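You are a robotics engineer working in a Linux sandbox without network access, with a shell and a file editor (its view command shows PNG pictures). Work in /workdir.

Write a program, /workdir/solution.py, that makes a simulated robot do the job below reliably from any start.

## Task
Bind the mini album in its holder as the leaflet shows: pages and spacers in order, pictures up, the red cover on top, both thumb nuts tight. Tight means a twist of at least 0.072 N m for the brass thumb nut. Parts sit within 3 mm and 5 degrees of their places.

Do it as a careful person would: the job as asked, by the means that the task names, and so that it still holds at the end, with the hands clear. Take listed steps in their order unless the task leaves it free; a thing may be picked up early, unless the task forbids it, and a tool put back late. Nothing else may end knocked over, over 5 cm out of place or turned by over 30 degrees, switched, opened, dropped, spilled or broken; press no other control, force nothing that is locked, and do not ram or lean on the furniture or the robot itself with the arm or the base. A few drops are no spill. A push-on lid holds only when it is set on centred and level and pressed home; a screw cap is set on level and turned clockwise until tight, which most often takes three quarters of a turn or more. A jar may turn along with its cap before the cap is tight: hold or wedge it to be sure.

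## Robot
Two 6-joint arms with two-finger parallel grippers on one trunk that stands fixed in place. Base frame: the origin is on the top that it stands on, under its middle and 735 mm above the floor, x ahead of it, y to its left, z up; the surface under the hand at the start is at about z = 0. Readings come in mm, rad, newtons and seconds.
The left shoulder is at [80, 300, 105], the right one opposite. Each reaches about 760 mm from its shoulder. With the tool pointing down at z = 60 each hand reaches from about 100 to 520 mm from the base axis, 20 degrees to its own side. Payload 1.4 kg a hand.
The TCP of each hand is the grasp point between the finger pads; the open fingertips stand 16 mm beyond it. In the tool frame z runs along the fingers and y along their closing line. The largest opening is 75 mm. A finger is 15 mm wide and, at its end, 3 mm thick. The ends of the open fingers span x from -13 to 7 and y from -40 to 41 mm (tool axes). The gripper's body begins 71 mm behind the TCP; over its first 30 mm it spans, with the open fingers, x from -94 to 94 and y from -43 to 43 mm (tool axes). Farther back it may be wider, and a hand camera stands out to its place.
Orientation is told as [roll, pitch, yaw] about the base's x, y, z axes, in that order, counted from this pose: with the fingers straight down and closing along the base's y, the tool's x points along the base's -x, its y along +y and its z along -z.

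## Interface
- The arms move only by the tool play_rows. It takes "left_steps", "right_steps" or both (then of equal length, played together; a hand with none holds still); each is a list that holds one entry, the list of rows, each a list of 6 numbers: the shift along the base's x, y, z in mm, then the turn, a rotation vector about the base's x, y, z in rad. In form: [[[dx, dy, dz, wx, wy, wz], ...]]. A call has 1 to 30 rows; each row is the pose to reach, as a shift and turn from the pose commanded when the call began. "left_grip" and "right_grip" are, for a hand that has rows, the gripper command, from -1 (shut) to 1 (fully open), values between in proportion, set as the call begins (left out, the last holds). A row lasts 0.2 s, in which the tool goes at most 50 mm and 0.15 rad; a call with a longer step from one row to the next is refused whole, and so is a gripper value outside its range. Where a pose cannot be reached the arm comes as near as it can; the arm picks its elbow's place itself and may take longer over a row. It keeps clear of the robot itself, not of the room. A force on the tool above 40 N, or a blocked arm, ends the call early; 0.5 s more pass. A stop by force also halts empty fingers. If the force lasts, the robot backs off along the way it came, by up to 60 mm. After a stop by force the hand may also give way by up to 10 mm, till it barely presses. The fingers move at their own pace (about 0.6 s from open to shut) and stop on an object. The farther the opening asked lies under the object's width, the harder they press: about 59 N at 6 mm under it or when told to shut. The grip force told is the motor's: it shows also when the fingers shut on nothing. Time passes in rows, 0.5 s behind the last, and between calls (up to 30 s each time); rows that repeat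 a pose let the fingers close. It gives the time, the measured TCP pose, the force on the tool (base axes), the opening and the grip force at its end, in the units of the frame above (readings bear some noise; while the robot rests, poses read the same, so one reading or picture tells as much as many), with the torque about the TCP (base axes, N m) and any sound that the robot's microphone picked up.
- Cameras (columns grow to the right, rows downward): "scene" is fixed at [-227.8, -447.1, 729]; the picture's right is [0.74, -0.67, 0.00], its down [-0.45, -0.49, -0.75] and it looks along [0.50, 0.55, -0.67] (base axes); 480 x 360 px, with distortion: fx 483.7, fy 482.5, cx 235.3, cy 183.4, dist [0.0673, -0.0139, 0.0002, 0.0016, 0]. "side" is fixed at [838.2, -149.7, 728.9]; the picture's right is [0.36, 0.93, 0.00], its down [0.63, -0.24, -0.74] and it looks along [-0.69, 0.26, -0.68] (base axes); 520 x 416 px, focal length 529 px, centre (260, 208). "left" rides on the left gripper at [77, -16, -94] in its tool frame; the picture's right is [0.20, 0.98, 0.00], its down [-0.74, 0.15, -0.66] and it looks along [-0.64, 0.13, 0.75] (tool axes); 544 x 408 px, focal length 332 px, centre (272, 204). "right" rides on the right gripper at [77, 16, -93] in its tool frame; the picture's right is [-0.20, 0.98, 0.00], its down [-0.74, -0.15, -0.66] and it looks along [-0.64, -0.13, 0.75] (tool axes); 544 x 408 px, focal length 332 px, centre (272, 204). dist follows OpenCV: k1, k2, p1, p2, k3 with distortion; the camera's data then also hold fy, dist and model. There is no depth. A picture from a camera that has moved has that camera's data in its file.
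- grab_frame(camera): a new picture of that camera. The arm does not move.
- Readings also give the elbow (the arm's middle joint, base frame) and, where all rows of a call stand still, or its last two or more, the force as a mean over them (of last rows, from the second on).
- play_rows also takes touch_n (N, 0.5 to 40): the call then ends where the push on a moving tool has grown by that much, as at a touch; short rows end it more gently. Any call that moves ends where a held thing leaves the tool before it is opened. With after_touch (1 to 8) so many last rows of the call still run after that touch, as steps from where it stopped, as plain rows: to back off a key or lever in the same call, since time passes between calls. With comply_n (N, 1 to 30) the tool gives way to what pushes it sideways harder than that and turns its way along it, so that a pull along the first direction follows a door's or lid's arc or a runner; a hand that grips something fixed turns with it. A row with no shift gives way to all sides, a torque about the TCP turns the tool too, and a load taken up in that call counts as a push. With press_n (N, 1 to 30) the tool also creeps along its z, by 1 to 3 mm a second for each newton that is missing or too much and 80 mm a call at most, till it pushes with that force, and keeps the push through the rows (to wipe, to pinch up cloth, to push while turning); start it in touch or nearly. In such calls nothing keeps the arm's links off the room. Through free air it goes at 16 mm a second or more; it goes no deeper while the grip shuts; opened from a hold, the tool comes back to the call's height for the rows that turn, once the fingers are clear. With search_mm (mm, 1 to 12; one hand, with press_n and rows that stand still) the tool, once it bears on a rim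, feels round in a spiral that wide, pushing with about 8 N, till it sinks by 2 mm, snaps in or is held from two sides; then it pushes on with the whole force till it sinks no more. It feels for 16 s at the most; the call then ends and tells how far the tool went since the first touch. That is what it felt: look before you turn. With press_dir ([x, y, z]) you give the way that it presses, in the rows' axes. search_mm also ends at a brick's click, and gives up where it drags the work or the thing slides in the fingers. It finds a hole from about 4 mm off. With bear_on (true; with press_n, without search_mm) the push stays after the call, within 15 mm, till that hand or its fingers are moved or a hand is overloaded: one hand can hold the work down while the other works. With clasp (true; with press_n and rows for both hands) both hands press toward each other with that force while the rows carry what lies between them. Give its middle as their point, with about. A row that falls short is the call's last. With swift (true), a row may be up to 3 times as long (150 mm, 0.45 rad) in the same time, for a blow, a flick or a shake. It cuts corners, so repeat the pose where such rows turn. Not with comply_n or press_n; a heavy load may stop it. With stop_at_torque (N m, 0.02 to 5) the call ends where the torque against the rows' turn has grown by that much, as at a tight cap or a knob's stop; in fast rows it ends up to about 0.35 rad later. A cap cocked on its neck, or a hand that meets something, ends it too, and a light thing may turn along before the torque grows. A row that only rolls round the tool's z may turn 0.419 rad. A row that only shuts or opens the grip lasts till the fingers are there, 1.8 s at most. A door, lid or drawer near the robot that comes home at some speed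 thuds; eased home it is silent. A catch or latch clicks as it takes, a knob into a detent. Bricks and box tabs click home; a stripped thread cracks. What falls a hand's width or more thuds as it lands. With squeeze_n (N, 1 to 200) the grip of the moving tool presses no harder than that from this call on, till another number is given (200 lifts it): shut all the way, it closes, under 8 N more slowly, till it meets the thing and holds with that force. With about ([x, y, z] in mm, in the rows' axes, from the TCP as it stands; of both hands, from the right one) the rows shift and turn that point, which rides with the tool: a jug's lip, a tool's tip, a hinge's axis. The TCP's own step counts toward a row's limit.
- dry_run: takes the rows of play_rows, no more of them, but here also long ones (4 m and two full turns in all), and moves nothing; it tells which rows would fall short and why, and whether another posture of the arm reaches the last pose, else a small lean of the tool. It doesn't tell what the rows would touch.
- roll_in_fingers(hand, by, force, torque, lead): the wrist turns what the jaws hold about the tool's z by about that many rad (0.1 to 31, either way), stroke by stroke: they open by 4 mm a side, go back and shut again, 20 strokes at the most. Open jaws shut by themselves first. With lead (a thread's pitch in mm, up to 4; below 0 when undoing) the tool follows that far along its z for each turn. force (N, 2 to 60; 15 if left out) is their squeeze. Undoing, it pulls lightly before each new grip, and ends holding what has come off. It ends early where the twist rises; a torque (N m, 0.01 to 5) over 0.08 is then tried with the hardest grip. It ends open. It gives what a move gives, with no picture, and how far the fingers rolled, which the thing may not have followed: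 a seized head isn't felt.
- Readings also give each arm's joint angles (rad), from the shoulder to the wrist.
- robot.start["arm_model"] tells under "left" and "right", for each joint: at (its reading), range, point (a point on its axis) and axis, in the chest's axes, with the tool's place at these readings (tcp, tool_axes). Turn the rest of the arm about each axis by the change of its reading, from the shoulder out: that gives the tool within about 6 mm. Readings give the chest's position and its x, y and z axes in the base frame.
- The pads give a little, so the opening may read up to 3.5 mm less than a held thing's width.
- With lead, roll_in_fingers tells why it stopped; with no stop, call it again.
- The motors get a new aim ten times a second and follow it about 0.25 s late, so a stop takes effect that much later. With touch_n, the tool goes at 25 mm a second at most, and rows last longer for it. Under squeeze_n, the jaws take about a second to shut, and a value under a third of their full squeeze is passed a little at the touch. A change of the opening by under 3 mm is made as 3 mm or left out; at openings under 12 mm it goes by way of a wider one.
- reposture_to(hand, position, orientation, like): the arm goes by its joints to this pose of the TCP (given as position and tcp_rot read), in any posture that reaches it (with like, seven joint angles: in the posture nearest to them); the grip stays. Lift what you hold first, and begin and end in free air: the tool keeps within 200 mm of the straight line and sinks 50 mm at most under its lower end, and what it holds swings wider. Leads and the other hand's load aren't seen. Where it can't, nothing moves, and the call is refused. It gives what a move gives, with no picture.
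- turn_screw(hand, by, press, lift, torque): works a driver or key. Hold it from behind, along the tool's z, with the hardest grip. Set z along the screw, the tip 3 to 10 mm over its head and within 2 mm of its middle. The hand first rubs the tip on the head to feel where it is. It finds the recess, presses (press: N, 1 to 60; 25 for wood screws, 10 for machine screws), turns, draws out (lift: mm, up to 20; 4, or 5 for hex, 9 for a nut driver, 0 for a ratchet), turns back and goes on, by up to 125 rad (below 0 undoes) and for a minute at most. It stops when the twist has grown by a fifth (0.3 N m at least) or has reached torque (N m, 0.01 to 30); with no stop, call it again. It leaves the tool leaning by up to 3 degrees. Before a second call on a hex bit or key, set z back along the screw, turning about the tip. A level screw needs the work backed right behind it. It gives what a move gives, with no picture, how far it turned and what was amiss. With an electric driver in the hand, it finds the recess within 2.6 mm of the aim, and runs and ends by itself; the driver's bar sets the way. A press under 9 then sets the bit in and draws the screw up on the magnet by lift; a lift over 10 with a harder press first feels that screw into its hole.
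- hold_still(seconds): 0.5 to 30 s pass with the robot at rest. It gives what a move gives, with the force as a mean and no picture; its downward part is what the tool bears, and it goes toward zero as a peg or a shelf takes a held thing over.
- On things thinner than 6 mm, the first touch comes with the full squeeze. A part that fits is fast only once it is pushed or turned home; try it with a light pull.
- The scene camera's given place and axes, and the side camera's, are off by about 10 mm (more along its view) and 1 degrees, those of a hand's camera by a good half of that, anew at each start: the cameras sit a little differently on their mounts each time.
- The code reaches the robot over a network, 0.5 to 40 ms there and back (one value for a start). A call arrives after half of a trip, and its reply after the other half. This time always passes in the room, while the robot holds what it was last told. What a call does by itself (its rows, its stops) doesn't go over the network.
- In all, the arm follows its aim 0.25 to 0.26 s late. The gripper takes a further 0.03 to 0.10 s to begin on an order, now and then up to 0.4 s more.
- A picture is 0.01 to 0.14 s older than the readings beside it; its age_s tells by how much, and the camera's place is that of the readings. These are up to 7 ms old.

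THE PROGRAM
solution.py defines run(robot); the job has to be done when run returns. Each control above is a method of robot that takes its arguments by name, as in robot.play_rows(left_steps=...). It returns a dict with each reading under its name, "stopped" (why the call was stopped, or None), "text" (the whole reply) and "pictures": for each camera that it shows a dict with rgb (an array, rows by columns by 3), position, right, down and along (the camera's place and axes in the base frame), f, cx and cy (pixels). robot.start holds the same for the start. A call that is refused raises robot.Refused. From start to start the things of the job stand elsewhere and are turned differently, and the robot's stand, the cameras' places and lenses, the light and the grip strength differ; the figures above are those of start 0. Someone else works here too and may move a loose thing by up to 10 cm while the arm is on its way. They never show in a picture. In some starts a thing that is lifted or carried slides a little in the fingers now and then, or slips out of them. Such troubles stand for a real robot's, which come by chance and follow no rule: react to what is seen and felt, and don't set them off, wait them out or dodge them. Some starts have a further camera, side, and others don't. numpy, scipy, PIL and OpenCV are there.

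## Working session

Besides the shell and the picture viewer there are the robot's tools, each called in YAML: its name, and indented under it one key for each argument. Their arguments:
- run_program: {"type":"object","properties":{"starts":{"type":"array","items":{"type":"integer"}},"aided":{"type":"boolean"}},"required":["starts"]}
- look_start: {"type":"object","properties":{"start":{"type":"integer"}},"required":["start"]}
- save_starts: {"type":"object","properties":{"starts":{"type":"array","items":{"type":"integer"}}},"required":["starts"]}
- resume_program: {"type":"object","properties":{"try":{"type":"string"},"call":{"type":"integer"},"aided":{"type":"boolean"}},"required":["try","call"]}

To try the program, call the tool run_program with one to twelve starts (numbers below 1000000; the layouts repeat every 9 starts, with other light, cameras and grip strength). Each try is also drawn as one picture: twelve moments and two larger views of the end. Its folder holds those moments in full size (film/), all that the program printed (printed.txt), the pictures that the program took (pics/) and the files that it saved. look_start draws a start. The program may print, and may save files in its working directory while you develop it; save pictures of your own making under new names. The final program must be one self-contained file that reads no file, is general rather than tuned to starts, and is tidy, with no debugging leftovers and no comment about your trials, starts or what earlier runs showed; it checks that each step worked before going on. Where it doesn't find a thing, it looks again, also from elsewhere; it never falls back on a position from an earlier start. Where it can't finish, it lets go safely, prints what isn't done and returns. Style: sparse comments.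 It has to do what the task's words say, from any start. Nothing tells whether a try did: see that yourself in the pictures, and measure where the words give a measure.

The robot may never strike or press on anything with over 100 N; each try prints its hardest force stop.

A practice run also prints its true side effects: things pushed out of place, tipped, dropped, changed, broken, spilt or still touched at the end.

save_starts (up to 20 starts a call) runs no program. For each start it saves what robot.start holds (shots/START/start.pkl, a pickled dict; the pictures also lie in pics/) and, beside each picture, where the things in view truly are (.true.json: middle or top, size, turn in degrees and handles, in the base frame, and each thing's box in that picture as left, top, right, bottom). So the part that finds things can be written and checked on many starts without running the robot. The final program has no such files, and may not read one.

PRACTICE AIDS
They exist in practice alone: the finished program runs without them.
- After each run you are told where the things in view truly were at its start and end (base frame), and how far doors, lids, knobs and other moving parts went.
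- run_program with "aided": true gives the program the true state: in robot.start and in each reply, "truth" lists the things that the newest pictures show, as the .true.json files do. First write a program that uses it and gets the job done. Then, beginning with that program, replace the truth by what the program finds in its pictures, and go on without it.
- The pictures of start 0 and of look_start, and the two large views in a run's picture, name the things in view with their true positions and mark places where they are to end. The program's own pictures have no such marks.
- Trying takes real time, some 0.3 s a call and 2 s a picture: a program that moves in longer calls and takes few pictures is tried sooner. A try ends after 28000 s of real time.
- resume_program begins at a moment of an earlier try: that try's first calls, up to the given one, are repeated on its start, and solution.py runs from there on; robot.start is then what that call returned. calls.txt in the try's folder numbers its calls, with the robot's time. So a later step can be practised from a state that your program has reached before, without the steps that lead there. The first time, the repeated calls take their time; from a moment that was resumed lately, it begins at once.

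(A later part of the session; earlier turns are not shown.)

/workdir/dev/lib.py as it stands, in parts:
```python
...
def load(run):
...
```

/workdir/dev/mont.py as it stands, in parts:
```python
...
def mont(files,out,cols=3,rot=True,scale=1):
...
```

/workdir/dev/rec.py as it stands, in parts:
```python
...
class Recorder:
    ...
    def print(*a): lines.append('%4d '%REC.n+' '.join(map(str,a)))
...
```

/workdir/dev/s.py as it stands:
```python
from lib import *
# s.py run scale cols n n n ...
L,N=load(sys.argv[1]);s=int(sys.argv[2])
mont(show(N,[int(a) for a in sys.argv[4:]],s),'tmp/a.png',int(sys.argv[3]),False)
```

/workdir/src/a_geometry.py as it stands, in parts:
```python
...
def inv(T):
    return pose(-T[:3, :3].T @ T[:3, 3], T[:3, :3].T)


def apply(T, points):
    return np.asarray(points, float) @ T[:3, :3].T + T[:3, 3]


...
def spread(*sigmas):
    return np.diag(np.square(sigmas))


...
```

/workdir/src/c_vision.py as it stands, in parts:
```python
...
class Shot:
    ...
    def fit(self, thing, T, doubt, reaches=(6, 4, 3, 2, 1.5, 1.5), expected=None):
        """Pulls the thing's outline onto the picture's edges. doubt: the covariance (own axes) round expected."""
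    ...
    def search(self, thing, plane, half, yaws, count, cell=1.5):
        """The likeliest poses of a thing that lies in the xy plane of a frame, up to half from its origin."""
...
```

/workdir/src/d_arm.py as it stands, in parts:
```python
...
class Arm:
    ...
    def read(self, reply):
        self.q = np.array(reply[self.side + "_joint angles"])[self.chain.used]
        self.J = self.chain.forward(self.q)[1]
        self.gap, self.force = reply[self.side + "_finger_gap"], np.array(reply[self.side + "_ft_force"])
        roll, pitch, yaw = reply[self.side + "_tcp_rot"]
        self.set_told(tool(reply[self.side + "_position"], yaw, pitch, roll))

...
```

View /workdir/start0/pics/000_scene.png

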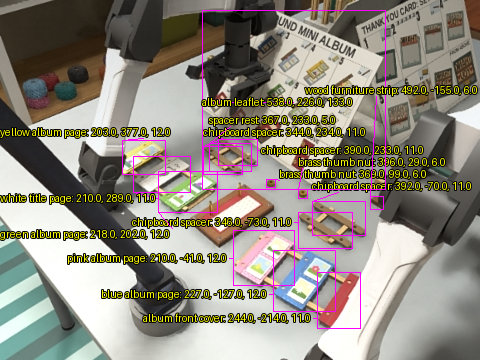

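```bash
cd /workdir && ls runs; cat dev/e_rig.py; cat runs/010_start0/out.txt; cat runs/011*/out.txt | head -150
```

```text
002_start2
003_start0
004_start0
005_start0
006_start0
006_start3
006_start7
007_start0
008_start0
009_start0
010_start0
011_start0
def holes(s,arm,part): return apply(inv(s.calibration.holder)@arm.hand@part.held,part.thing.holes-(0,0,THICK))-[[-40,21,0],[40,21,0]]
def rep(s,arm,part,tag,look=True):
    if look: s.sight_both(arm,part)
    print('  ',tag,holes(s,arm,part).round(2).ravel(),arm.force,'lag',arm.lag*1e3)
def wobble(s,arm,part,height,shift=(0,0,0),amp=.004,speed=.7):
    q0=arm.chain.inverse(arm.told,arm.q)[0]; q1=arm.solve(s.hand_for(part,height,shift))[1]
    n=int(np.clip(abs(holes(s,arm,part)[:,2].mean()-height)/speed,8,27)); path=[]
    for i in range(n):
        q=q0+(q1-q0)*min(1,(i+1)/(n-2)); ph=i*2*math.pi/5
        lag=np.clip((q1-q0)*2,*arm.band)*[0,1,1,0,0,0]; lag[0]=np.clip((q1-q0)[0]*2,*arm.band[:,0])
        lag[3]=(arm.band[1,3]+amp)*math.cos(ph); lag[4]=(arm.band[1,4]+1.4*amp)*math.sin(ph); lag[5]=(arm.band[1,5]+amp/2)*math.cos(ph*.6)
        path.append(arm.chain.forward(q+lag)[0])
    path.append(arm.chain.forward(q1+lag*[1,1,1,0,0,0])[0]); arm.play(arm.spaced(path))
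def bind(s):
    global SQUEEZE
    for arm in s.arms: s.get_bearings(arm); s.survey(arm); s.park(arm)
    np.set_printoptions(precision=2)
    for thing,sq in ((ORDER[0],30),(ORDER[6],200)):
        SQUEEZE=sq
        part=max((p for p in s.parts if p.thing is thing),key=lambda p:p.merit); arm,grip=s.plan(part); s.pick(arm,part,grip)
        arm.travel(s.hand_for(part,52,(-12,45*arm.sign,0))); s.sight_both(arm,part)
        arm.go(s.hand_for(part,50)); s.sight_both(arm,part); point=apply(part.held,(0,21,-3))
        def above(shift=(0,0,0)):
            arm.go(s.hand_for(part,44,shift),step=3); s.sight_both(arm,part); arm.settle(s.hand_for(part,44,shift),point,(.5,1.5,.03,.008)); rep(s,arm,part,'above')
        above()
        for h in (34,18):
            wobble(s,arm,part,h); rep(s,arm,part,'wobbled to %d'%h)
            for d in((1,0),(-1,0),(0,1),(0,-1)):
                arm.nudge(np.r_[np.array(d)*4.,0,0,0,0],point,arm.WRIST,[1,1,0,0,0,40]); rep(s,arm,part,'push %s'%(d,))
        for sh in((2,0,0),(0,2,0)):
            wobble(s,arm,part,35); rep(s,arm,part,'up')
            for h in(32,29,26,23):
                arm.go(s.hand_for(part,h,sh),step=2); rep(s,arm,part,'side %s %d'%(sh,h))
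        wobble(s,arm,part,46)
        for sh in((1.2,0,0),(0,-1.8,0),(-2.4,0,0)):
            above(sh); wobble(s,arm,part,34,sh); rep(s,arm,part,'wobble from %s'%(sh,)); wobble(s,arm,part,22); rep(s,arm,part,'to 22'); wobble(s,arm,part,46)
        above(); wobble(s,arm,part,34); wobble(s,arm,part,s.holder.stack+(4 if sq==30 else 7)); rep(s,arm,part,'low')
        arm.grip(66); arm.go(with_tips_at(arm.hand,CLEAR_Z),step=8); s.holder.stack+=3; s.park(arm)
Job.bind=bind
   8    mount left 0.93 [ 79.3 -21.3 -87.4]
  10    holder left 0.98 0.82 [239.   74.1  19.6]
  37    mount right 0.92 [ 81.4  23.6 -94.8]
  39    holder right 1.0 0.76 [231.4 101.9  23.2]
  54    spacer [395.8 -68.4  10.6] 95 0.99
  54    spacer [350.  -72.3  10.3] 95 0.99
  54    red cover [498.6 138.6  11.9] -163 0.51
  54    thumb nut [398.1  30.3  10.6] 0 0.86
  54    thumb nut [370.   99.9  10.8] 0 0.86
  54    spacer [343.3 235.4  12.3] 89 0.9
  54    spacer [389.4 235.   12.6] 89 0.9
  54    red cover [505.4  78.2  12.6] -1 0.58
  54    yellow page [195.6 381.2  12. ] 5 1.0
  54    yellow page [191.3 422.4  14.8] -175 0.56
  54    title page [204.1 292.9  12. ] 6 0.88
  54    green page [213.  203.5  12. ] 6 0.86
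  54    blue page [ 221.  -127.4   12. ] 9 1.0
  54    red cover [ 235.2 -214.6   12. ] 9 0.81
  54    pink page [202.4 -40.4  11.9] 10 1.0
  54    pink page [194.7   0.6  11.8] -171 0.58
  55 blue page right [-24.    0.   -4.9] 0.1
  67    grasp error [ 0.   0.9 -0.   7.3 -0.5  1.6]
  68    gap 57.4 15.6
  77    align [ 0.9  0.  -1.4 -2.   3.1  0.4]
  81    align [-0.2 -1.   1.1 -2.5 -5.7  3.1]
  85    align [-0.  -0.7  1.8 -1.5 -4.3  2.2]
  89    align [-0.6  0.4  1.5  4.   0.4  0.5]
  91    align [-0.4  0.5  0.5  2.3  2.2  0.1]
  95    align [-0.3 -0.4  0.9 -1.9 -3.  -0.6]
  99    align [-0.3 -0.7  0.5 -2.9 -1.9 -0.9]
 103    align [-0.2 -0.4 -0.6 -1.8 -2.3 -0.1]
 105    dip [-40.   21.6  40.1  40.   21.8  39.7] [-0.8 -3.  -1. ]
 107    dip [-40.2  21.3  37.1  39.8  21.7  36.6] [-1.5 -2.2  0.4]
 109    dip [-40.4  20.5  31.1  39.6  20.7  30. ] [-1.1 -5.2 -0.5]
 112    low [-40.4  20.1   3.1  39.6  19.9   3.3] [2.5 5.1 1.9]
 115    seated 0.95 [ 1.   0.6 -1.8 -0.7  8.7 -3.1]
 116 spacer right [-43.    0.   -4.9] 0.1
 132    grasp error [-0.4  0.8  0.6 -1.7  3.8 -2.6]
 133    gap 15.7 9.4
 142    align [-0.7  0.9  2.5  0.7  3.1  2.7]
 146    align [-0.   0.3  0.3 -8.8  7.4  0. ]
 148    dip [-39.6  20.9  41.5  40.4  21.1  42.2] [-0.1 -0.4  0.5]
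 150    dip [-40.1  20.1  33.7  39.9  20.5  34.1] [-0.8 -4.3 -0.5]
 153    low [-39.   20.4  26.7  40.9  20.1  27.7] [ 0.5  1.  11.9]
 156    seated 0.58 [-0.2  0.6 -1.2  3.7 -3.2 -1.1]
 170 yellow page left [-10.    0.   -3.8] -0.3
 181    grasp error [ 0.4  0.1  0.4 -7.  -2.1 -1. ]
 182    gap 57.4 15.9
 191    align [-0.8  1.5  0.2  4.4  6.  -1.1]
 195    align [ 1.2 -0.3 -0.9 -1.4 -2.9 -1.7]
 199    align [-0.2  0.5 -0.4  4.4  2.1 -0.8]
 203    align [ 0.7  0.4 -0.2 -0.3 -1.1 -0.9]
 207    align [ 0.2  0.2 -0.3  4.1 -1.   2. ]
 209    dip [-40.3  20.8  39.3  39.7  20.6  38.1] [-2.   2.1  0.3]
 211    dip [-40.5  20.7  38.5  39.5  20.4  38. ] [-2.5  2.6  3. ]
 213    dip [-40.8  20.9  37.3  39.2  20.4  37.5] [-2.1  1.4  5.7]
 215    dip [-40.8  21.   37.3  39.2  20.5  37.6] [-1.1  1.2  5.6]
 218 Traceback (most recent call last):
  File "solution.py", line 960, in run
    try: _run(REC)
         ~~~~^^^^^
  File "solution.py", line 925, in run
    Job(robot).bind()
    ~~~~~~~~~~~~~~~^^
  File "solution.py", line 917, in bind
    self.thread(arm, part)
    ~~~~~~~~~~~^^^^^^^^^^^
  File "solution.py", line 889, in thread
    self.sight_both(arm, part)
    ~~~~~~~~~~~~~~~^^^^^^^^^^^
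  File "solution.py", line 856, in sight_both
    self.sight_held(arm, part, shot)
    ~~~~~~~~~~~~~~~^^^^^^^^^^^^^^^^^
  File "solution.py", line 849, in sight_held
    raise Trouble(f"the {thing.name} is not in the fingers")
<run_path>.Trouble: the yellow page is not in the fingers

   8    mount left 0.93 [ 79.3 -21.3 -87.4]
  10    holder left 0.98 0.82 [239.   74.1  19.6]
  37    mount right 0.92 [ 81.4  23.6 -94.8]
  39    holder right 1.0 0.76 [231.4 101.9  23.2]
  61    grasp error [-0.71 -0.87  0.04 11.36 -9.63 -2.87]
  62    gap 57.2 28.4
  74    above [ 0.22  0.65 44.59  0.22  0.63 44.6 ] [0.  0.7 0.3] lag [-0.15  1.75  0.29  7.72  8.81 -2.83]
  76    wobbled to 34 [-0.32 -0.75 34.17 -0.32 -0.72 33.95] [-0.8 -0.3  0.5] lag [ 1.01  5.34  9.7  -0.74  2.29  0.4 ]
  78    push (1, 0) [ 1.95 -0.49 33.95  1.95 -0.15 34.56] [-0.4 -0.5 -0.5] lag [  1.14   1.9    2.52 -11.65  19.62  -3.81]
  80    push (-1, 0) [-1.72 -0.02 34.74 -1.72  0.32 34.29] [-1.  -0.3 -0.3] lag [ -2.78   2.79  -2.5   11.59 -13.58   4.84]
  82    push (0, 1) [-2.17  2.36 35.1  -2.18  2.74 34.28] [ 0.5 -0.2 -0.3] lag [ -0.75   1.32  -2.53 -14.34 -12.34   1.17]
  84    push (0, -1) [-2.05  0.36 34.74 -2.05  0.72 34.21] [-1.3 -1.1 -0.9] lag [-0.99  0.3  -1.69 12.99  9.4   1.28]
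  86    wobbled to 18 [-1.86 -0.7  28.94 -1.86 -0.25 28.36] [2.  2.7 9.9] lag [ -0.08  28.5   34.69 -30.11   9.29   4.94]
  88    push (1, 0) [ 0.63  0.23 24.48  0.63  0.58 24.91] [-0.7 -1.6  0.2] lag [  1.13   8.27  -4.92 -12.73  18.8   -7.15]
  90    push (-1, 0) [-2.    0.71 25.43 -2.    0.87 24.75] [-0.9 -1.5 -1.3] lag [ -0.42   3.58  -3.28  11.78 -14.68   5.02]
  92    push (0, 1) [-2.08  2.43 26.15 -2.09  2.65 25.09] [0.9 0.8 0.4] lag [  0.65   1.85  -1.49 -17.72 -15.73   2.27]
  94    push (0, -1) [-1.48  0.68 25.52 -1.49  0.79 24.79] [0.9 0.6 0.4] lag [ 1.1   0.63 -2.15 15.16  9.15  1.29]
  96    up [-0.21  1.25 37.24 -0.21  1.42 37.31] [ 0.6 -1.9 -0.1] lag [  2.46  16.5  -11.36   0.1    2.83  -0.13]
  98    side (2, 0, 0) 32 [ 1.9   0.42 32.13  1.9   0.49 32.18] [-0.6  0.   2.3] lag [-5.49 19.5   8.57 -6.77  5.85 -8.96]
 100    side (2, 0, 0) 29 [ 2.22 -0.84 28.57  2.22 -0.7  28.52] [0.3 0.5 1.2] lag [-3.87 17.21  8.96 -9.93  7.62 -1.95]
 102    side (2, 0, 0) 26 [ 0.73 -0.36 27.34  0.73 -0.13 27.11] [-0.2 -0.2  1.2] lag [  3.21  19.36  10.85 -13.87   9.12  10.35]
 104    side (2, 0, 0) 23 [ 1.74 -1.16 24.61  1.74 -1.   24.52] [-0.7 -0.7  1. ] lag [ -1.47  19.66  11.98 -17.39  11.34  11.59]
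 106    up [-0.07  1.02 34.78 -0.07  1.28 34.66] [-0.7 -2.6 -1.6] lag [  4.37 -10.8  -13.75   2.87   3.78   1.44]
 108    side (0, 2, 0) 32 [ 0.17  1.42 33.42  0.17  1.44 33.55] [-2.8 -4.9 -1.3] lag [  5.42  19.85 -11.52 -14.85  10.89   9.94]
 110    side (0, 2, 0) 29 [-0.12  1.56 30.28 -0.12  1.38 30.14] [-0.5 -0.6  4.1] lag [  4.98  13.8   21.56 -25.16   0.29   7.04]
 112    side (0, 2, 0) 26 [-0.13  1.48 29.94 -0.14  1.47 30.61] [1.1 1.8 4.9] lag [  4.74  -1.23  32.28 -34.92  -4.28  -4.6 ]
 114    side (0, 2, 0) 23 [ 1.22  0.97 29.16  1.22  0.6  29.43] [1.3 1.  7.3] lag [ -2.34  24.42  29.93 -32.59 -16.01  -9.39]
 122    above [ 1.38 -0.51 42.24  1.37 -0.28 43.22] [0.6 3.2 0. ] lag [ -0.54 -28.07  -2.24   1.79  10.87   9.84]
 124    wobble from (1.2, 0, 0) [ 0.78 -2.65 38.42  0.77 -2.87 38.8 ] [1.8 3.8 7.6] lag [ -5.15  16.34  19.95 -19.81  -4.98  -3.61]
 126    to 22 [-1.47 -1.69 37.15 -1.47 -1.57 37.54] [ 1.9  1.  12. ] lag [  2.63  41.47  36.39 -35.15  -1.     0.27]
 135    above [-0.19 -1.31 41.16 -0.19 -1.21 40.85] [1.5 4.2 0.7] lag [ -3.47 -23.72  19.22 -15.74  -9.89   0.63]
 137    wobble from (0, -1.8, 0) [-0.69 -2.24 38.69 -0.69 -2.14 39.16] [1.9 4.3 3.2] lag [-0.93 -3.73 10.7  -5.43  1.14  0.19]
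 139    to 22 [-0.62 -1.66 37.24 -0.62 -1.38 37.7 ] [0.3 0.4 9.8] lag [ -0.12  37.94  39.73 -39.22   0.7    2.06]
 148    above [-2.14 -0.3  43.99 -2.14 -0.31 43.69] [-1.1  0.1 -0.6] lag [  0.31  -0.12  -1.57  -8.6  -10.94  -7.4 ]
 150    wobble from (-2.4, 0, 0) [-5.15 -2.55 38.45 -5.15 -2.41 38.97] [1.3 0.7 5.9] lag [  3.18  17.61  20.66 -22.73   3.62   0.59]
 152    to 22 [-3.15 -3.49 37.31 -3.16 -3.73 37.65] [-0.4  0.  10.7] lag [ -6.23  42.6   33.8  -44.68   1.99  -4.  ]
 157    above [-0.1   1.08 44.46 -0.1   0.9  44.77] [-1.5 -1.9 -0.3] lag [-3.   20.22  1.39  8.99  7.69  4.12]
 160    low [-3.59 -0.94  3.53 -3.59 -0.71  3.58] [-0.3 -2.   2.2] lag [ 1.32 16.37 10.25 -6.55 10.78  0.94]
 177    grasp error [-0.24 -0.72 -0.61  3.52  1.06 -3.45]
 178    gap 57.2 58.7
 190    above [-0.17  0.09 44.76 -0.17 -0.41 45.12] [ 2.  -2.4 -0.6] lag [  0.27 -16.73  -2.21  -2.67   8.99  -8.18]
 192    wobbled to 34 [-0.62 -0.47 37.48 -0.62 -0.98 37.58] [0.4 0.5 3.9] lag [  1.86  16.77  18.51 -10.94   3.88   4.08]
 194    push (1, 0) [ 1.54 -0.19 37.83  1.54 -0.74 38.66] [0.3 0.1 2.1] lag [  2.03   4.16   4.26 -19.03  18.44  -7.81]
 196    push (-1, 0) [-1.6   0.44 38.41 -1.6   0.12 38.05] [ 0.1  0.8 -0.8] lag [  0.73  -0.83  -0.55   8.79 -14.25   7.22]
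 198    push (0, 1) [-1.21  2.52 38.84 -1.22  2.17 38.72] [0.  0.  0.5] lag [ 1.01 -1.89 -0.92 11.07 13.72 -7.28]
 200    push (0, -1) [-1.14  0.7  38.86 -1.14  0.39 38.59] [-0.5  0.2 -0.4] lag [  1.49  -1.74  -2.92 -12.55 -14.7    9.33]
 202    wobbled to 18 [-0.52  1.35 29.08 -0.52  1.15 28.88] [ 1.3 -1.9 12.3] lag [  2.95  23.78  40.83 -46.12  -1.17   4.91]
 204    push (1, 0) [ 0.54  1.56 29.52  0.54  1.12 29.68] [-1.3 -0.8  7.1] lag [  1.34   6.49  11.88 -56.07  22.29  -6.44]
 206    push (-1, 0) [-0.5   1.21 29.82 -0.51  0.6  29.58] [ 0.5 -0.2 -0.2] lag [  0.11   1.04   2.    15.33 -19.21  11.51]
 208    push (0, 1) [-0.16  2.63 29.83 -0.16  1.85 29.85] [ 0.6 -0.6  1.2] lag [ 0.29 -0.93 -1.61 24.3  17.29 -6.96]
 210    push (0, -1) [-0.42  1.07 29.61 -0.43  0.62 29.29] [-0.2  0.4  0.4] lag [  4.31  -1.73  -2.85 -14.51 -15.53  10.09]
 212    up [ 0.6  -0.5  34.54  0.59 -1.32 34.72] [ 0.2  0.7 -1. ] lag [  5.17  -4.09 -15.93   4.74   0.02   7.66]
 214    side (2, 0, 0) 32 [ 1.13  1.31 31.5   1.13  1.59 31.29] [-1.6  0.1  1.4] lag [-2.09 16.45  2.82 -7.85 -5.9  13.41]
 216    side (2, 0, 0) 29 [ 1.29  0.77 29.63  1.29  0.52 29.66] [-0.2  0.9  1.9] lag [  5.24  13.97   7.82 -13.24  11.53  11.7 ]
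 218    side (2, 0, 0) 26 [ 1.64  1.   29.34  1.64  1.16 29.09] [0.7 0.4 5.1] lag [ -3.65  14.64  19.76 -26.25  -9.46  12.47]
 220    side (2, 0, 0) 23 [ 0.35  0.01 29.27  0.35 -0.14 28.97] [ 1.8 -0.6 10.1] lag [ -0.99  17.12  32.31 -40.28 -12.17   7.98]
 222    up [ 1.33 -0.16 34.33  1.33 -0.33 34.5 ] [ 0.4  0.6 -2.2] lag [  5.33 -17.6  -18.07   7.16   0.71   4.67]
 224    side (0, 2, 0) 32 [ 0.45  1.55 31.49  0.45  1.59 31.48] [ 2.6 -2.8  0.8] lag [ -0.85 -19.31  13.83 -10.08   1.15   8.9 ]
 226    side (0, 2, 0) 29 [ 0.35  1.59 29.81  0.35  1.63 30.04] [ 2.4 -3.1  3.4] lag [  6.3   -8.85  12.73 -10.16   7.83  12.47]
 228    side (0, 2, 0) 26 [ 0.37  1.59 29.38  0.37  1.55 29.6 ] [ 1.1 -1.1  8.1] lag [  4.14  17.09  22.16 -21.29   2.58   7.96]
 230    side (0, 2, 0) 23 [ 0.27  1.56 29.44  0.27  1.6  29.42] [ 1.6 -1.9 11.9] lag [  0.19  18.67  32.65 -33.95  -5.6    6.35]
 235    above [ 0.72 -0.18 44.29  0.72 -0.11 44.04] [ 1.  -0.5 -0.4] lag [ -2.41  -4.65  -3.41   8.84 -10.56 -10.31]
 237    wobble from (1.2, 0, 0) [ 0.27  0.71 32.74  0.26  0.28 32.32] [0.4 0.2 0.8] lag [ 4.58 10.08  8.45  0.8   3.27  3.72]
 239    to 22 [-0.55  0.49 20.83 -0.56  0.14 20.47] [0.8 1.4 0.5] lag [ 5.97  5.3  12.52 -0.75  1.88  4.25]
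 245    above [ 0.63 -1.48 44.8   0.63 -1.4  44.87] [-0.2  0.  -0.4] lag [ 2.12 -0.35 -3.32  8.83 -4.42 -7.94]
 247    wobble from (0, -1.8, 0) [-1.34 -0.1  38.15 -1.34 -0.23 37.98] [0.3 0.  7.3] lag [  7.42  18.76  21.47 -20.99  -0.17   1.13]
 249    to 22 [-1.22  0.5  37.6  -1.22  0.41 37.6 ] [ 1.3 -0.7 17.5] lag [ -4.64  31.73  57.6  -59.52   2.08   2.41]
 258    above [-1.56 -0.76 42.78 -1.56 -0.79 42.38] [ 1.7 -0.9  0.2] lag [  1.94  -1.69  -2.17  -4.95 -11.     4.1 ]
 260    wobble from (-2.4, 0, 0) [-3.16  0.42 38.37 -3.16  0.27 38.28] [ 1.  -0.6  7.8] lag [  5.86  10.47  26.45 -21.45   0.64  -0.06]
 262    to 22 [-2.43  1.21 37.35 -2.43  1.45 37.15] [-0.3 -1.1 16.9] lag [ -3.99  35.22  53.33 -60.02   3.53  -0.48]
 268    above [-0.17  0.2  43.91 -0.17  0.05 43.67] [ 0.1  0.6 -0.5] lag [ 2.11 -4.19  0.27 -9.49 -8.46  4.17]
 271    low [-3.64  2.23 35.8  -3.65  1.41 35.99] [ 1.   0.5 26.4] lag [  1.82  60.04  72.25 -90.72   6.74   9.33]
```

```bash
cd /workdir && cat > dev/r1.py <<'EOF'
from lib import *
L,N=load('011')
for d in N:
    if d['tag']=='held' and d['n'] in (74,86,114):
        print(d['n'],d['truth'])
EOF
cd dev && python3 r1.py | cut -c1-1500; cat data.py mont.py
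```

```text
74 [{'name': 'blue album page', 'centre': [243.0, 86.0, 66.0], 'size': [58.0, 120.0, 6.0], 'yaw': -90.0, 'tilt': 0, 'foot_top_z': [62.0, 69.0]}, {'name': 'chipboard spacer', 'centre': [344.0, 234.0, 11.0], 'size': [16.0, 120.0, 3.0], 'yaw': -1.0, 'tilt': 0, 'foot_top_z': [9.0, 12.0]}, {'name': 'yellow album page', 'centre': [203.0, 377.0, 12.0], 'size': [58.0, 120.0, 6.0], 'yaw': -85.0, 'tilt': 0, 'foot_top_z': [9.0, 15.0]}, {'name': 'chipboard spacer', 'centre': [346.0, -73.0, 11.0], 'size': [16.0, 120.0, 3.0], 'yaw': 4.0, 'tilt': 0, 'foot_top_z': [9.0, 12.0]}, {'name': 'pink album page', 'centre': [210.0, -41.0, 12.0], 'size': [58.0, 120.0, 6.0], 'yaw': -79.0, 'tilt': 0, 'foot_top_z': [9.0, 15.0]}, {'name': 'chipboard spacer', 'centre': [390.0, 233.0, 11.0], 'size': [16.0, 120.0, 3.0], 'yaw': -1.0, 'tilt': 0, 'foot_top_z': [9.0, 12.0]}, {'name': 'green album page', 'centre': [218.0, 202.0, 12.0], 'size': [58.0, 120.0, 6.0], 'yaw': -85.0, 'tilt': 0, 'foot_top_z': [9.0, 15.0]}, {'name': 'chipboard spacer', 'centre': [392.0, -70.0, 11.0], 'size': [16.0, 120.0, 3.0], 'yaw': 4.0, 'tilt': 0, 'foot_top_z': [9.0, 12.0]}, {'name': 'white title page', 'centre': [210.0, 289.0, 11.0], 'size': [58.0, 120.0, 3.0], 'yaw': -85.0, 'tilt': 0, 'foot_top_z': [9.0, 12.0]}, {'name': 'album front cover', 'centre': [244.0, -214.0, 11.0], 'size': [58.0, 120.0, 3.0], 'yaw': -79.0, 'tilt': 0, 'foot_top_z': [9.0, 12.0]}, {'name': 'brass thumb nut', 'centre': [369.0, 99.0, 6.0], 'size': [18.0, 18.0, 11
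86 [{'name': 'blue album page', 'centre': [241.0, 84.0, 50.0], 'size': [58.0, 120.0, 6.0], 'yaw': -90.0, 'tilt': 1, 'foot_top_z': [46.0, 55.0]}, {'name': 'chipboard spacer', 'centre': [344.0, 234.0, 11.0], 'size': [16.0, 120.0, 3.0], 'yaw': -1.0, 'tilt': 0, 'foot_top_z': [9.0, 12.0]}, {'name': 'yellow album page', 'centre': [203.0, 377.0, 12.0], 'size': [58.0, 120.0, 6.0], 'yaw': -85.0, 'tilt': 0, 'foot_top_z': [9.0, 15.0]}, {'name': 'chipboard spacer', 'centre': [346.0, -73.0, 11.0], 'size': [16.0, 120.0, 3.0], 'yaw': 4.0, 'tilt': 0, 'foot_top_z': [9.0, 12.0]}, {'name': 'pink album page', 'centre': [210.0, -41.0, 12.0], 'size': [58.0, 120.0, 6.0], 'yaw': -79.0, 'tilt': 0, 'foot_top_z': [9.0, 15.0]}, {'name': 'chipboard spacer', 'centre': [390.0, 233.0, 11.0], 'size': [16.0, 120.0, 3.0], 'yaw': -1.0, 'tilt': 0, 'foot_top_z': [9.0, 12.0]}, {'name': 'green album page', 'centre': [218.0, 202.0, 12.0], 'size': [58.0, 120.0, 6.0], 'yaw': -85.0, 'tilt': 0, 'foot_top_z': [9.0, 15.0]}, {'name': 'chipboard spacer', 'centre': [392.0, -70.0, 11.0], 'size': [16.0, 120.0, 3.0], 'yaw': 4.0, 'tilt': 0, 'foot_top_z': [9.0, 12.0]}, {'name': 'white title page', 'centre': [210.0, 289.0, 11.0], 'size': [58.0, 120.0, 3.0], 'yaw': -85.0, 'tilt': 0, 'foot_top_z': [9.0, 12.0]}, {'name': 'album front cover', 'centre': [244.0, -214.0, 11.0], 'size': [58.0, 120.0, 3.0], 'yaw': -79.0, 'tilt': 0, 'foot_top_z': [9.0, 12.0]}, {'name': 'brass thumb nut', 'centre': [369.0, 99.0, 6.0], 'size': [18.0, 18.0, 11
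114 [{'name': 'blue album page', 'centre': [243.0, 86.0, 51.0], 'size': [58.0, 120.0, 6.0], 'yaw': -90.0, 'tilt': 0, 'foot_top_z': [48.0, 55.0]}, {'name': 'chipboard spacer', 'centre': [344.0, 234.0, 11.0], 'size': [16.0, 120.0, 3.0], 'yaw': -1.0, 'tilt': 0, 'foot_top_z': [9.0, 12.0]}, {'name': 'yellow album page', 'centre': [203.0, 377.0, 12.0], 'size': [58.0, 120.0, 6.0], 'yaw': -85.0, 'tilt': 0, 'foot_top_z': [9.0, 15.0]}, {'name': 'chipboard spacer', 'centre': [346.0, -73.0, 11.0], 'size': [16.0, 120.0, 3.0], 'yaw': 4.0, 'tilt': 0, 'foot_top_z': [9.0, 12.0]}, {'name': 'pink album page', 'centre': [210.0, -41.0, 12.0], 'size': [58.0, 120.0, 6.0], 'yaw': -79.0, 'tilt': 0, 'foot_top_z': [9.0, 15.0]}, {'name': 'chipboard spacer', 'centre': [390.0, 233.0, 11.0], 'size': [16.0, 120.0, 3.0], 'yaw': -1.0, 'tilt': 0, 'foot_top_z': [9.0, 12.0]}, {'name': 'green album page', 'centre': [218.0, 202.0, 12.0], 'size': [58.0, 120.0, 6.0], 'yaw': -85.0, 'tilt': 0, 'foot_top_z': [9.0, 15.0]}, {'name': 'chipboard spacer', 'centre': [392.0, -70.0, 11.0], 'size': [16.0, 120.0, 3.0], 'yaw': 4.0, 'tilt': 0, 'foot_top_z': [9.0, 12.0]}, {'name': 'white title page', 'centre': [210.0, 289.0, 11.0], 'size': [58.0, 120.0, 3.0], 'yaw': -85.0, 'tilt': 0, 'foot_top_z': [9.0, 12.0]}, {'name': 'album front cover', 'centre': [244.0, -214.0, 11.0], 'size': [58.0, 120.0, 3.0], 'yaw': -79.0, 'tilt': 0, 'foot_top_z': [9.0, 12.0]}, {'name': 'brass thumb nut', 'centre': [369.0, 99.0, 6.0], 'size': [18.0, 18.0, 1
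import pickle,cv2,numpy as np
from mont import mont
def pics(run):
    L=pickle.load(open(f'/workdir/runs/{run}/log.pkl','rb'))
    P=[]
    for k,s,d in L:
        if k=='pic': d['side']=s; P.append(d)
    return P
def bgr(d,label=None):
    a=d['pic']['rgb'][:,:,::-1].copy()
    if label is not None: cv2.putText(a,str(label),(4,14),0,0.5,(0,255,255),1)
    return a
def zoom(im,x,y,w=100,h=100,s=5): return cv2.resize(im[y:y+h,x:x+w],None,fx=s,fy=s,interpolation=cv2.INTER_CUBIC)
import sys,cv2,numpy as np,glob
def mont(files,out,cols=3,rot=True,scale=1):
    ims=[]
    for f in files:
        im=cv2.imread(f) if isinstance(f,str) else f
        if rot: im=im[::-1,::-1].copy()
        if scale!=1: im=cv2.resize(im,None,fx=scale,fy=scale,interpolation=cv2.INTER_CUBIC if scale>1 else cv2.INTER_AREA)
        if isinstance(f,str): cv2.putText(im,f.split('/')[-1],(4,14),0,0.5,(0,255,255),1)
        ims.append(im)
    h=max(i.shape[0] for i in ims);w=max(i.shape[1] for i in ims)
    ims=[cv2.copyMakeBorder(i,0,h-i.shape[0],0,w-i.shape[1],0) for i in ims]
    while len(ims)%cols: ims.append(ims[0]*0)
    cv2.imwrite(out,np.vstack([np.hstack(ims[i:i+cols]) for i in range(0,len(ims),cols)]))
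if __name__=='__main__':
    mont(sys.argv[5:],sys.argv[1],int(sys.argv[2]),bool(int(sys.argv[3])),float(sys.argv[4]))
```

```bash
cd /workdir/dev && cat > r2.py <<'EOF'
from lib import *
L,N=load('011')
out=open('/workdir/runs/011_start0/out.txt').read().splitlines()
tag={int(l[:4]):l[5:].split('[')[0].strip() for l in out}
frc={int(l[:4]):l.split('[')[2].split(']')[0] for l in out if l.count('[')==3}
H={d['n']:d for d in N if d['tag']=='holder'}
for d in N:
    if d['tag']!='held' or d['n'] not in H or d['n'] not in frc: continue
    h=H[d['n']];view=h['shot'];T0=h['fit'].T
    page=view.T@inv(d['shot'].T)@d['fit'].T
    # doubt: rotation about the hand plus shift
    doubt=spread(2.5,2.5,2.5,0.015,0.015,0.015)
    st=[T0]+[T for _,T in view.search(h['thing'],T0,8,np.radians([-2,-1,0,1,2]),3,1.0)]
    f=max((view.fit(h['thing'],T,doubt,(4,3,2,1.5,1.5),expected=T0) for T in st),key=lambda f:f.good.sum())
    hl=lambda T:(apply(inv(T)@page,d['thing'].holes-(0,0,3))-[[-40,21,0],[40,21,0]])
    t=[x for x in d['truth'] if x['name'].split()[0]==d['thing'].name.split()[0]][0]
    a=hl(f.T)
    print(d['n'],'%-22s'%tag[d['n']][:22],'%.2f>%.2f'%(h['fit'].support,f.support),'old',hl(T0).mean(0).round(1),'new',a.mean(0).round(1),(a[1]-a[0])[1:].round(1),'true',np.array(t['centre'])-(242,85,20.5),frc[d['n']])
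EOF
python3 r2.py
```

```text
74 above                  0.98>0.98 old [ 0.2  0.6 44.6] new [ 0.3  0.7 44.4] [ 0.1 -0. ] true [ 1.   1.  45.5] 0.  0.7 0.3
76 wobbled to 34          0.92>0.91 old [-0.3 -0.7 34.1] new [-0.2 -0.9 34.1] [ 0.1 -0.4] true [ 0.  -1.  34.5] -0.8 -0.3  0.5
78 push (1, 0)            0.58>0.86 old [ 1.9 -0.1 34.3] new [ 0.5 -0.  34.2] [0.6 0.6] true [ 1.   0.  34.5] -0.4 -0.5 -0.5
80 push (-1, 0)           0.66>0.84 old [-1.7  0.1 34.5] new [-1.2  0.2 34.3] [ 0.5 -0.2] true [ 0.   0.  34.5] -1.  -0.3 -0.3
82 push (0, 1)            0.98>1.00 old [-2.2  2.5 34.7] new [-2.1  2.3 34.7] [ 0.3 -0.8] true [-1.   3.  34.5]  0.5 -0.2 -0.3
84 push (0, -1)           0.86>0.88 old [-2.   0.5 34.5] new [-2.   0.3 34.7] [ 0.3 -0.7] true [-1.   1.  34.5] -1.3 -1.1 -0.9
86 wobbled to 18          0.84>0.92 old [-1.8 -0.5 28.7] new [-1.8 -0.8 29.5] [ 0.4 -0.9] true [-1.  -1.  29.5] 2.  2.7 9.9
88 push (1, 0)            0.86>0.88 old [ 0.6  0.4 24.7] new [ 0.5  0.3 24.8] [0.3 0.3] true [ 1.   0.  25.5] -0.7 -1.6  0.2
90 push (-1, 0)           0.65>1.00 old [-2.   0.8 25.1] new [-1.2  0.7 25.2] [ 0.2 -0.3] true [ 0.   1.  25.5] -0.9 -1.5 -1.3
92 push (0, 1)            0.94>0.97 old [-2.1  2.5 25.6] new [-2.   2.4 25.4] [ 0.2 -1. ] true [-1.   3.  25.5] 0.9 0.8 0.4
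94 push (0, -1)           0.86>0.84 old [-1.5  0.8 25.2] new [-1.6  0.8 25.3] [ 0.3 -0.9] true [-1.   1.  25.5] 0.9 0.6 0.4
96 up                     0.74>0.87 old [-0.2  1.3 37.3] new [ 0.3  1.1 37.5] [0.1 0.1] true [ 1.   1.  37.5]  0.6 -1.9 -0.1
98 side (2, 0, 0) 32      0.54>0.86 old [ 1.8  0.9 32.3] new [ 0.6  1.2 32.6] [ 0.3 -0. ] true [ 1.   1.  33.5] -0.6  0.   2.3
100 side (2, 0, 0) 29      0.51>0.86 old [ 2.2 -0.2 28.8] new [ 0.6 -0.2 29.1] [ 0.4 -0.2] true [ 1.   0.  29.5] 0.3 0.5 1.2
102 side (2, 0, 0) 26      0.85>0.86 old [ 0.7 -0.2 27.2] new [ 0.5 -0.2 27.6] [ 0.5 -0.2] true [ 1.   0.  28.5] -0.2 -0.2  1.2
104 side (2, 0, 0) 23      0.56>0.86 old [ 1.5 -0.7 24.7] new [ 0.5 -0.6 25. ] [ 0.5 -0.1] true [ 1.  -1.  25.5] -0.7 -0.7  1. 
106 up                     0.66>0.98 old [-0.1  1.1 34.7] new [ 0.5  1.1 34.2] [0.3 0.2] true [ 1.   1.  34.5] -0.7 -2.6 -1.6
108 side (0, 2, 0) 32      0.74>0.86 old [ 0.2  1.4 33.5] new [ 0.8  1.1 33.7] [-0.1 -0. ] true [ 1.   1.  34.5] -2.8 -4.9 -1.3
110 side (0, 2, 0) 29      0.77>0.87 old [-0.1  1.5 30.2] new [ 0.7  1.2 30.5] [-0.2 -0.1] true [ 1.   1.  31.5] -0.5 -0.6  4.1
112 side (0, 2, 0) 26      0.78>0.85 old [-0.1  1.5 30.3] new [ 0.6  1.2 30.4] [-0.1  0.8] true [ 1.   1.  30.5] 1.1 1.8 4.9
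114 side (0, 2, 0) 23      0.70>0.86 old [ 1.2  0.8 29.3] new [ 0.8  1.  30.1] [-0.1  0.3] true [ 1.   1.  30.5] 1.3 1.  7.3
122 above                  0.78>0.97 old [ 1.4 -0.4 42.7] new [ 1.1 -0.3 42.1] [0.4 1.4] true [ 2.   0.  42.5] 0.6 3.2 0. 
124 wobble from (1.2, 0, 0 0.93>0.99 old [ 0.8 -2.8 38.6] new [ 0.5 -2.9 39.2] [-0.1  0.7] true [ 1.  -3.  39.5] 1.8 3.8 7.6
126 to 22                  0.54>0.93 old [-1.8 -1.9 37.1] new [ 0.2 -2.3 38.7] [0.1 0.6] true [ 1.  -2.  39.5]  1.9  1.  12. 
135 above                  0.85>0.99 old [-0.2 -1.3 41. ] new [-0.4 -1.3 40.8] [0.3 0. ] true [ 0.  -1.  41.5] 1.5 4.2 0.7
137 wobble from (0, -1.8,  0.98>0.99 old [-0.7 -2.2 38.9] new [-0.9 -2.3 39.3] [0.3 0.7] true [ 0.  -2.  39.5] 1.9 4.3 3.2
139 to 22                  0.84>0.99 old [-0.6 -1.5 37.5] new [-0.8 -2.  39.1] [0.2 0.5] true [ 0.  -2.  39.5] 0.3 0.4 9.8
148 above                  1.00>1.00 old [-2.1 -0.3 43.8] new [-2.3 -0.5 43.9] [ 0.  -0.1] true [-2.   0.  44.5] -1.1  0.1 -0.6
150 wobble from (-2.4, 0,  0.61>0.93 old [-5.1 -2.5 38.7] new [-3.7 -2.8 39.2] [-0.   0.6] true [-3.  -3.  39.5] 1.3 0.7 5.9
152 to 22                  0.63>0.98 old [-3.2 -3.6 37.5] new [-3.7 -3.  39.1] [-0.   0.5] true [-3.  -3.  39.5] -0.4  0.  10.7
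157 above                  1.00>0.98 old [-0.1  1.  44.6] new [-0.5  1.1 45. ] [-0.   0.7] true [ 0.   1.  45.5] -1.5 -1.9 -0.3
160 low                    0.59>0.99 old [-3.5 -1.1  4. ] new [-1.8 -1.2  4.2] [0.  0.2] true [-1.  -1.   4.5] -0.3 -2.   2.2
190 above                  0.91>0.94 old [-0.2 -0.2 44.9] new [-0.2 -0.3 44.8] [-0.6  0.3] true [-1.  -1.  45.5]  2.  -2.4 -0.6
192 wobbled to 34          0.59>0.95 old [-0.5 -0.7 37.7] new [ 0.6 -0.7 38.2] [-0.6  0. ] true [ 0.  -1.  39.5] 0.4 0.5 3.9
194 push (1, 0)            0.95>0.95 old [ 1.5 -0.5 38.2] new [ 1.6 -0.5 38.3] [-0.5  0.7] true [ 1.  -1.  39.5] 0.3 0.1 2.1
196 push (-1, 0)           0.69>0.94 old [-1.6  0.3 38.2] new [-0.6  0.1 38.3] [-0.4 -0.2] true [-2.   0.  39.5]  0.1  0.8 -0.8
198 push (0, 1)            0.87>0.96 old [-1.2  2.3 38.8] new [-1.3  1.8 38.8] [-0.8  0.2] true [-2.   2.  39.5] 0.  0.  0.5
200 push (0, -1)           0.76>0.91 old [-1.1  0.6 38.7] new [-1.   1.  38.4] [-0.4 -0.2] true [-2.   1.  39.5] -0.5  0.2 -0.4
202 wobbled to 18          0.92>0.97 old [-0.5  1.2 29. ] new [-0.6  1.  29.4] [-0.5 -0.2] true [-2.   1.  30.5]  1.3 -1.9 12.3
204 push (1, 0)            0.57>0.97 old [ 0.5  1.1 29.7] new [-0.6  0.9 29.7] [-0.7  0.1] true [-1.   1.  30.5] -1.3 -0.8  7.1
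206 push (-1, 0)           0.94>0.94 old [-0.5  0.9 29.7] new [-0.4  0.9 29.6] [-0.7 -0.1] true [-1.   1.  30.5]  0.5 -0.2 -0.2
208 push (0, 1)            0.52>0.96 old [-0.5  2.1 29.7] new [-0.7  1.  29.8] [-0.9  0.1] true [-2.   1.  30.5]  0.6 -0.6  1.2
210 push (0, -1)           0.92>0.98 old [-0.4  0.8 29.4] new [-0.5  0.6 29.5] [-0.7 -0.2] true [-2.   0.  30.5] -0.2  0.4  0.4
212 up                     0.95>0.95 old [ 0.6 -0.9 34.6] new [ 0.8 -0.7 34.4] [-0.6  0.1] true [ 0.  -1.  35.5]  0.2  0.7 -1. 
214 side (2, 0, 0) 32      0.86>0.93 old [ 1.1  1.4 31.4] new [ 1.   1.1 31.5] [ 0.1 -0.1] true [ 0.   1.  32.5] -1.6  0.1  1.4
216 side (2, 0, 0) 29      0.98>0.95 old [ 1.3  0.6 29.7] new [ 1.4  0.8 29.7] [-0.2  0. ] true [ 1.   1.  30.5] -0.2  0.9  1.9
218 side (2, 0, 0) 26      0.89>0.93 old [ 1.6  1.1 29.2] new [ 1.5  0.9 29.5] [ 0.1 -0.2] true [ 1.   1.  30.5] 0.7 0.4 5.1
220 side (2, 0, 0) 23      0.44>0.94 old [ 0.4  0.1 29.2] new [ 1.4  0.8 29.5] [-0.2 -0.1] true [ 1.   1.  30.5]  1.8 -0.6 10.1
222 up                     0.91>0.93 old [ 1.3 -0.2 34.4] new [ 1.4  0.1 33.9] [-0.4  0.6] true [ 1.   0.  34.5]  0.4  0.6 -2.2
224 side (0, 2, 0) 32      0.92>0.99 old [ 0.4  1.6 31.5] new [ 0.4  1.5 31.4] [-0.1  0.1] true [ 0.   1.  32.5]  2.6 -2.8  0.8
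226 side (0, 2, 0) 29      0.98>0.98 old [ 0.4  1.6 29.9] new [ 0.4  1.6 30. ] [-0.1  0.3] true [ 0.   1.  30.5]  2.4 -3.1  3.4
228 side (0, 2, 0) 26      0.98>0.95 old [ 0.4  1.6 29.5] new [ 0.3  1.5 29.8] [-0.1  0.2] true [ 0.   1.  30.5]  1.1 -1.1  8.1
230 side (0, 2, 0) 23      1.00>0.98 old [ 0.3  1.6 29.4] new [ 0.3  1.6 29.6] [-0.1  0. ] true [ 0.   1.  30.5]  1.6 -1.9 11.9
235 above                  0.96>0.95 old [ 0.7 -0.1 44.2] new [ 0.7 -0.1 44. ] [ 0.2 -0.2] true [ 0.   0.  45.5]  1.  -0.5 -0.4
237 wobble from (1.2, 0, 0 0.98>0.95 old [ 0.3  0.5 32.5] new [ 0.3  0.5 32.6] [-0.2 -0.5] true [-1.   0.  33.5] 0.4 0.2 0.8
239 to 22                  0.95>0.95 old [-0.6  0.3 20.7] new [-0.6  0.4 20.7] [-0.4 -0.2] true [-1.   0.  21.5] 0.8 1.4 0.5
245 above                  0.95>0.99 old [ 0.6 -1.4 44.8] new [ 0.8 -1.3 44.8] [0.3 0.1] true [ 0.  -2.  45.5] -0.2  0.  -0.4
247 wobble from (0, -1.8,  0.97>0.95 old [-1.3 -0.2 38.1] new [-1.3 -0.3 38.3] [-0.1 -0.3] true [-2.   0.  39.5] 0.3 0.  7.3
249 to 22                  0.71>0.92 old [-1.2  0.5 37.6] new [-1.5 -0.2 38.4] [-0.3  0. ] true [-2.   0.  39.5]  1.3 -0.7 17.5
258 above                  0.98>0.98 old [-1.6 -0.8 42.6] new [-1.5 -1.  42.5] [-0.1 -0.4] true [-3.  -1.  43.5]  1.7 -0.9  0.2
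260 wobble from (-2.4, 0,  0.93>0.91 old [-3.1  0.3 38.3] new [-3.   0.3 38.5] [ 0.1 -0.3] true [-4.   0.  39.5]  1.  -0.6  7.8
262 to 22                  0.70>0.97 old [-2.5  1.3 37.2] new [-2.8  0.5 38.3] [-0.2 -0.2] true [-4.   0.  39.5] -0.3 -1.1 16.9
268 above                  0.97>0.96 old [-0.2  0.1 43.8] new [-0.1  0.1 43.7] [-0.1 -0.3] true [-1.   0.  44.5]  0.1  0.6 -0.5
271 low                    0.22>0.94 old [-3.6  1.8 35.9] new [-2.5  0.5 38.4] [-1.1  0.1] true [-4.   1.  39.5]  1.   0.5 26.4
```

```bash
cd /workdir/dev && cat > r3.py <<'EOF'
from lib import *
L,N=load('011')
seen=set()
for d in N:
    if d['truth']:
        for t in d['truth']:
            if not any(k in t['name'] for k in('page','spacer','nut','front')):
                s=str(t)
                if s not in seen: seen.add(s);print(d['n'],s[:400])
EOF
python3 r3.py; python3 s.py 011 2 2 82 78 92 160
```

```text
12 {'name': 'album back cover', 'centre': [242.0, 85.0, 36.0], 'size': [58.0, 120.0, 43.0], 'yaw': -90.0, 'tilt': 0, 'foot_top_z': [14.0, 57.0]}
12 {'name': 'letter t type block', 'centre': [549.0, -223.0, 12.0], 'size': [26.0, 42.0, 23.0], 'yaw': 3.0, 'tilt': 0, 'foot_top_z': [0.0, 23.0]}
12 {'name': 'wood furniture strip', 'centre': [492.0, -155.0, 6.0], 'size': [144.0, 14.0, 12.0], 'yaw': 90.0, 'tilt': 0, 'foot_top_z': [0.0, 12.0]}
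24 {'name': 'brass spring quoin', 'centre': [547.0, -149.0, 9.0], 'size': [48.0, 26.0, 17.0], 'yaw': 90.0, 'tilt': 0, 'foot_top_z': [0.0, 17.0]}
51 {'name': 'album leaflet', 'centre': [538.0, 226.0, 133.0], 'size': [420.0, 193.0, 265.0], 'yaw': -92.0, 'tilt': 0, 'foot_top_z': [0.0, 265.0]}
82 {'name': 'album back cover', 'centre': [242.0, 86.0, 37.0], 'size': [58.0, 120.0, 43.0], 'yaw': -90.0, 'tilt': 2, 'foot_top_z': [14.0, 59.0]}
92 {'name': 'album back cover', 'centre': [242.0, 87.0, 37.0], 'size': [58.0, 120.0, 43.0], 'yaw': -90.0, 'tilt': 3, 'foot_top_z': [14.0, 60.0]}
100 {'name': 'album back cover', 'centre': [243.0, 85.0, 36.0], 'size': [58.0, 120.0, 43.0], 'yaw': -90.0, 'tilt': 0, 'foot_top_z': [14.0, 57.0]}
108 {'name': 'album back cover', 'centre': [242.0, 86.0, 36.0], 'size': [58.0, 120.0, 43.0], 'yaw': -90.0, 'tilt': 0, 'foot_top_z': [14.0, 57.0]}
110 {'name': 'album back cover', 'centre': [242.0, 86.0, 36.0], 'size': [58.0, 120.0, 43.0], 'yaw': -90.0, 'tilt': 1, 'foot_top_z': [14.0, 58.0]}
112 {'name': 'album back cover', 'centre': [242.0, 86.0, 36.0], 'size': [58.0, 120.0, 43.0], 'yaw': -90.0, 'tilt': 0, 'foot_top_z': [14.0, 58.0]}
202 {'name': 'album back cover', 'centre': [241.0, 86.0, 35.0], 'size': [58.0, 120.0, 43.0], 'yaw': -90.0, 'tilt': 0, 'foot_top_z': [14.0, 57.0]}
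220 {'name': 'album back cover', 'centre': [242.0, 85.0, 35.0], 'size': [58.0, 120.0, 43.0], 'yaw': -90.0, 'tilt': 0, 'foot_top_z': [14.0, 57.0]}
239 {'name': 'album back cover', 'centre': [241.0, 86.0, 36.0], 'size': [58.0, 120.0, 43.0], 'yaw': -90.0, 'tilt': 0, 'foot_top_z': [14.0, 57.0]}
```

View /workdir/dev/tmp/a.png

```text
The path /workdir/dev/tmp/a.png does not exist. Please provide a valid path.
```

```bash
cd /workdir && mkdir -p tmp && cat > dev/r4.py <<'EOF'
from lib import *
L,N=load('011')
D={d['n']:d for d in N if d['tag']=='held'}
print(sorted(D))
ims=[]
for n in (68,74,76,88,186,190,202,239):
    if n not in D: n=min(D,key=lambda k:abs(k-n))
    d=D[n];im=d['pic']['rgb'][:,:,::-1].copy();cv2.putText(im,str(n),(4,14),0,0.5,(0,255,255),1);ims.append(im)
mont(ims,'/workdir/tmp/a.png',3,False)
EOF
python3 dev/r4.py
```

```text
[65, 67, 69, 71, 74, 76, 78, 80, 82, 84, 86, 88, 90, 92, 94, 96, 98, 100, 102, 104, 106, 108, 110, 112, 114, 117, 122, 124, 126, 129, 135, 137, 139, 142, 148, 150, 152, 155, 157, 160, 181, 183, 185, 187, 190, 192, 194, 196, 198, 200, 202, 204, 206, 208, 210, 212, 214, 216, 218, 220, 222, 224, 226, 228, 230, 233, 235, 237, 239, 242, 245, 247, 249, 252, 258, 260, 262, 265, 268, 271]
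```

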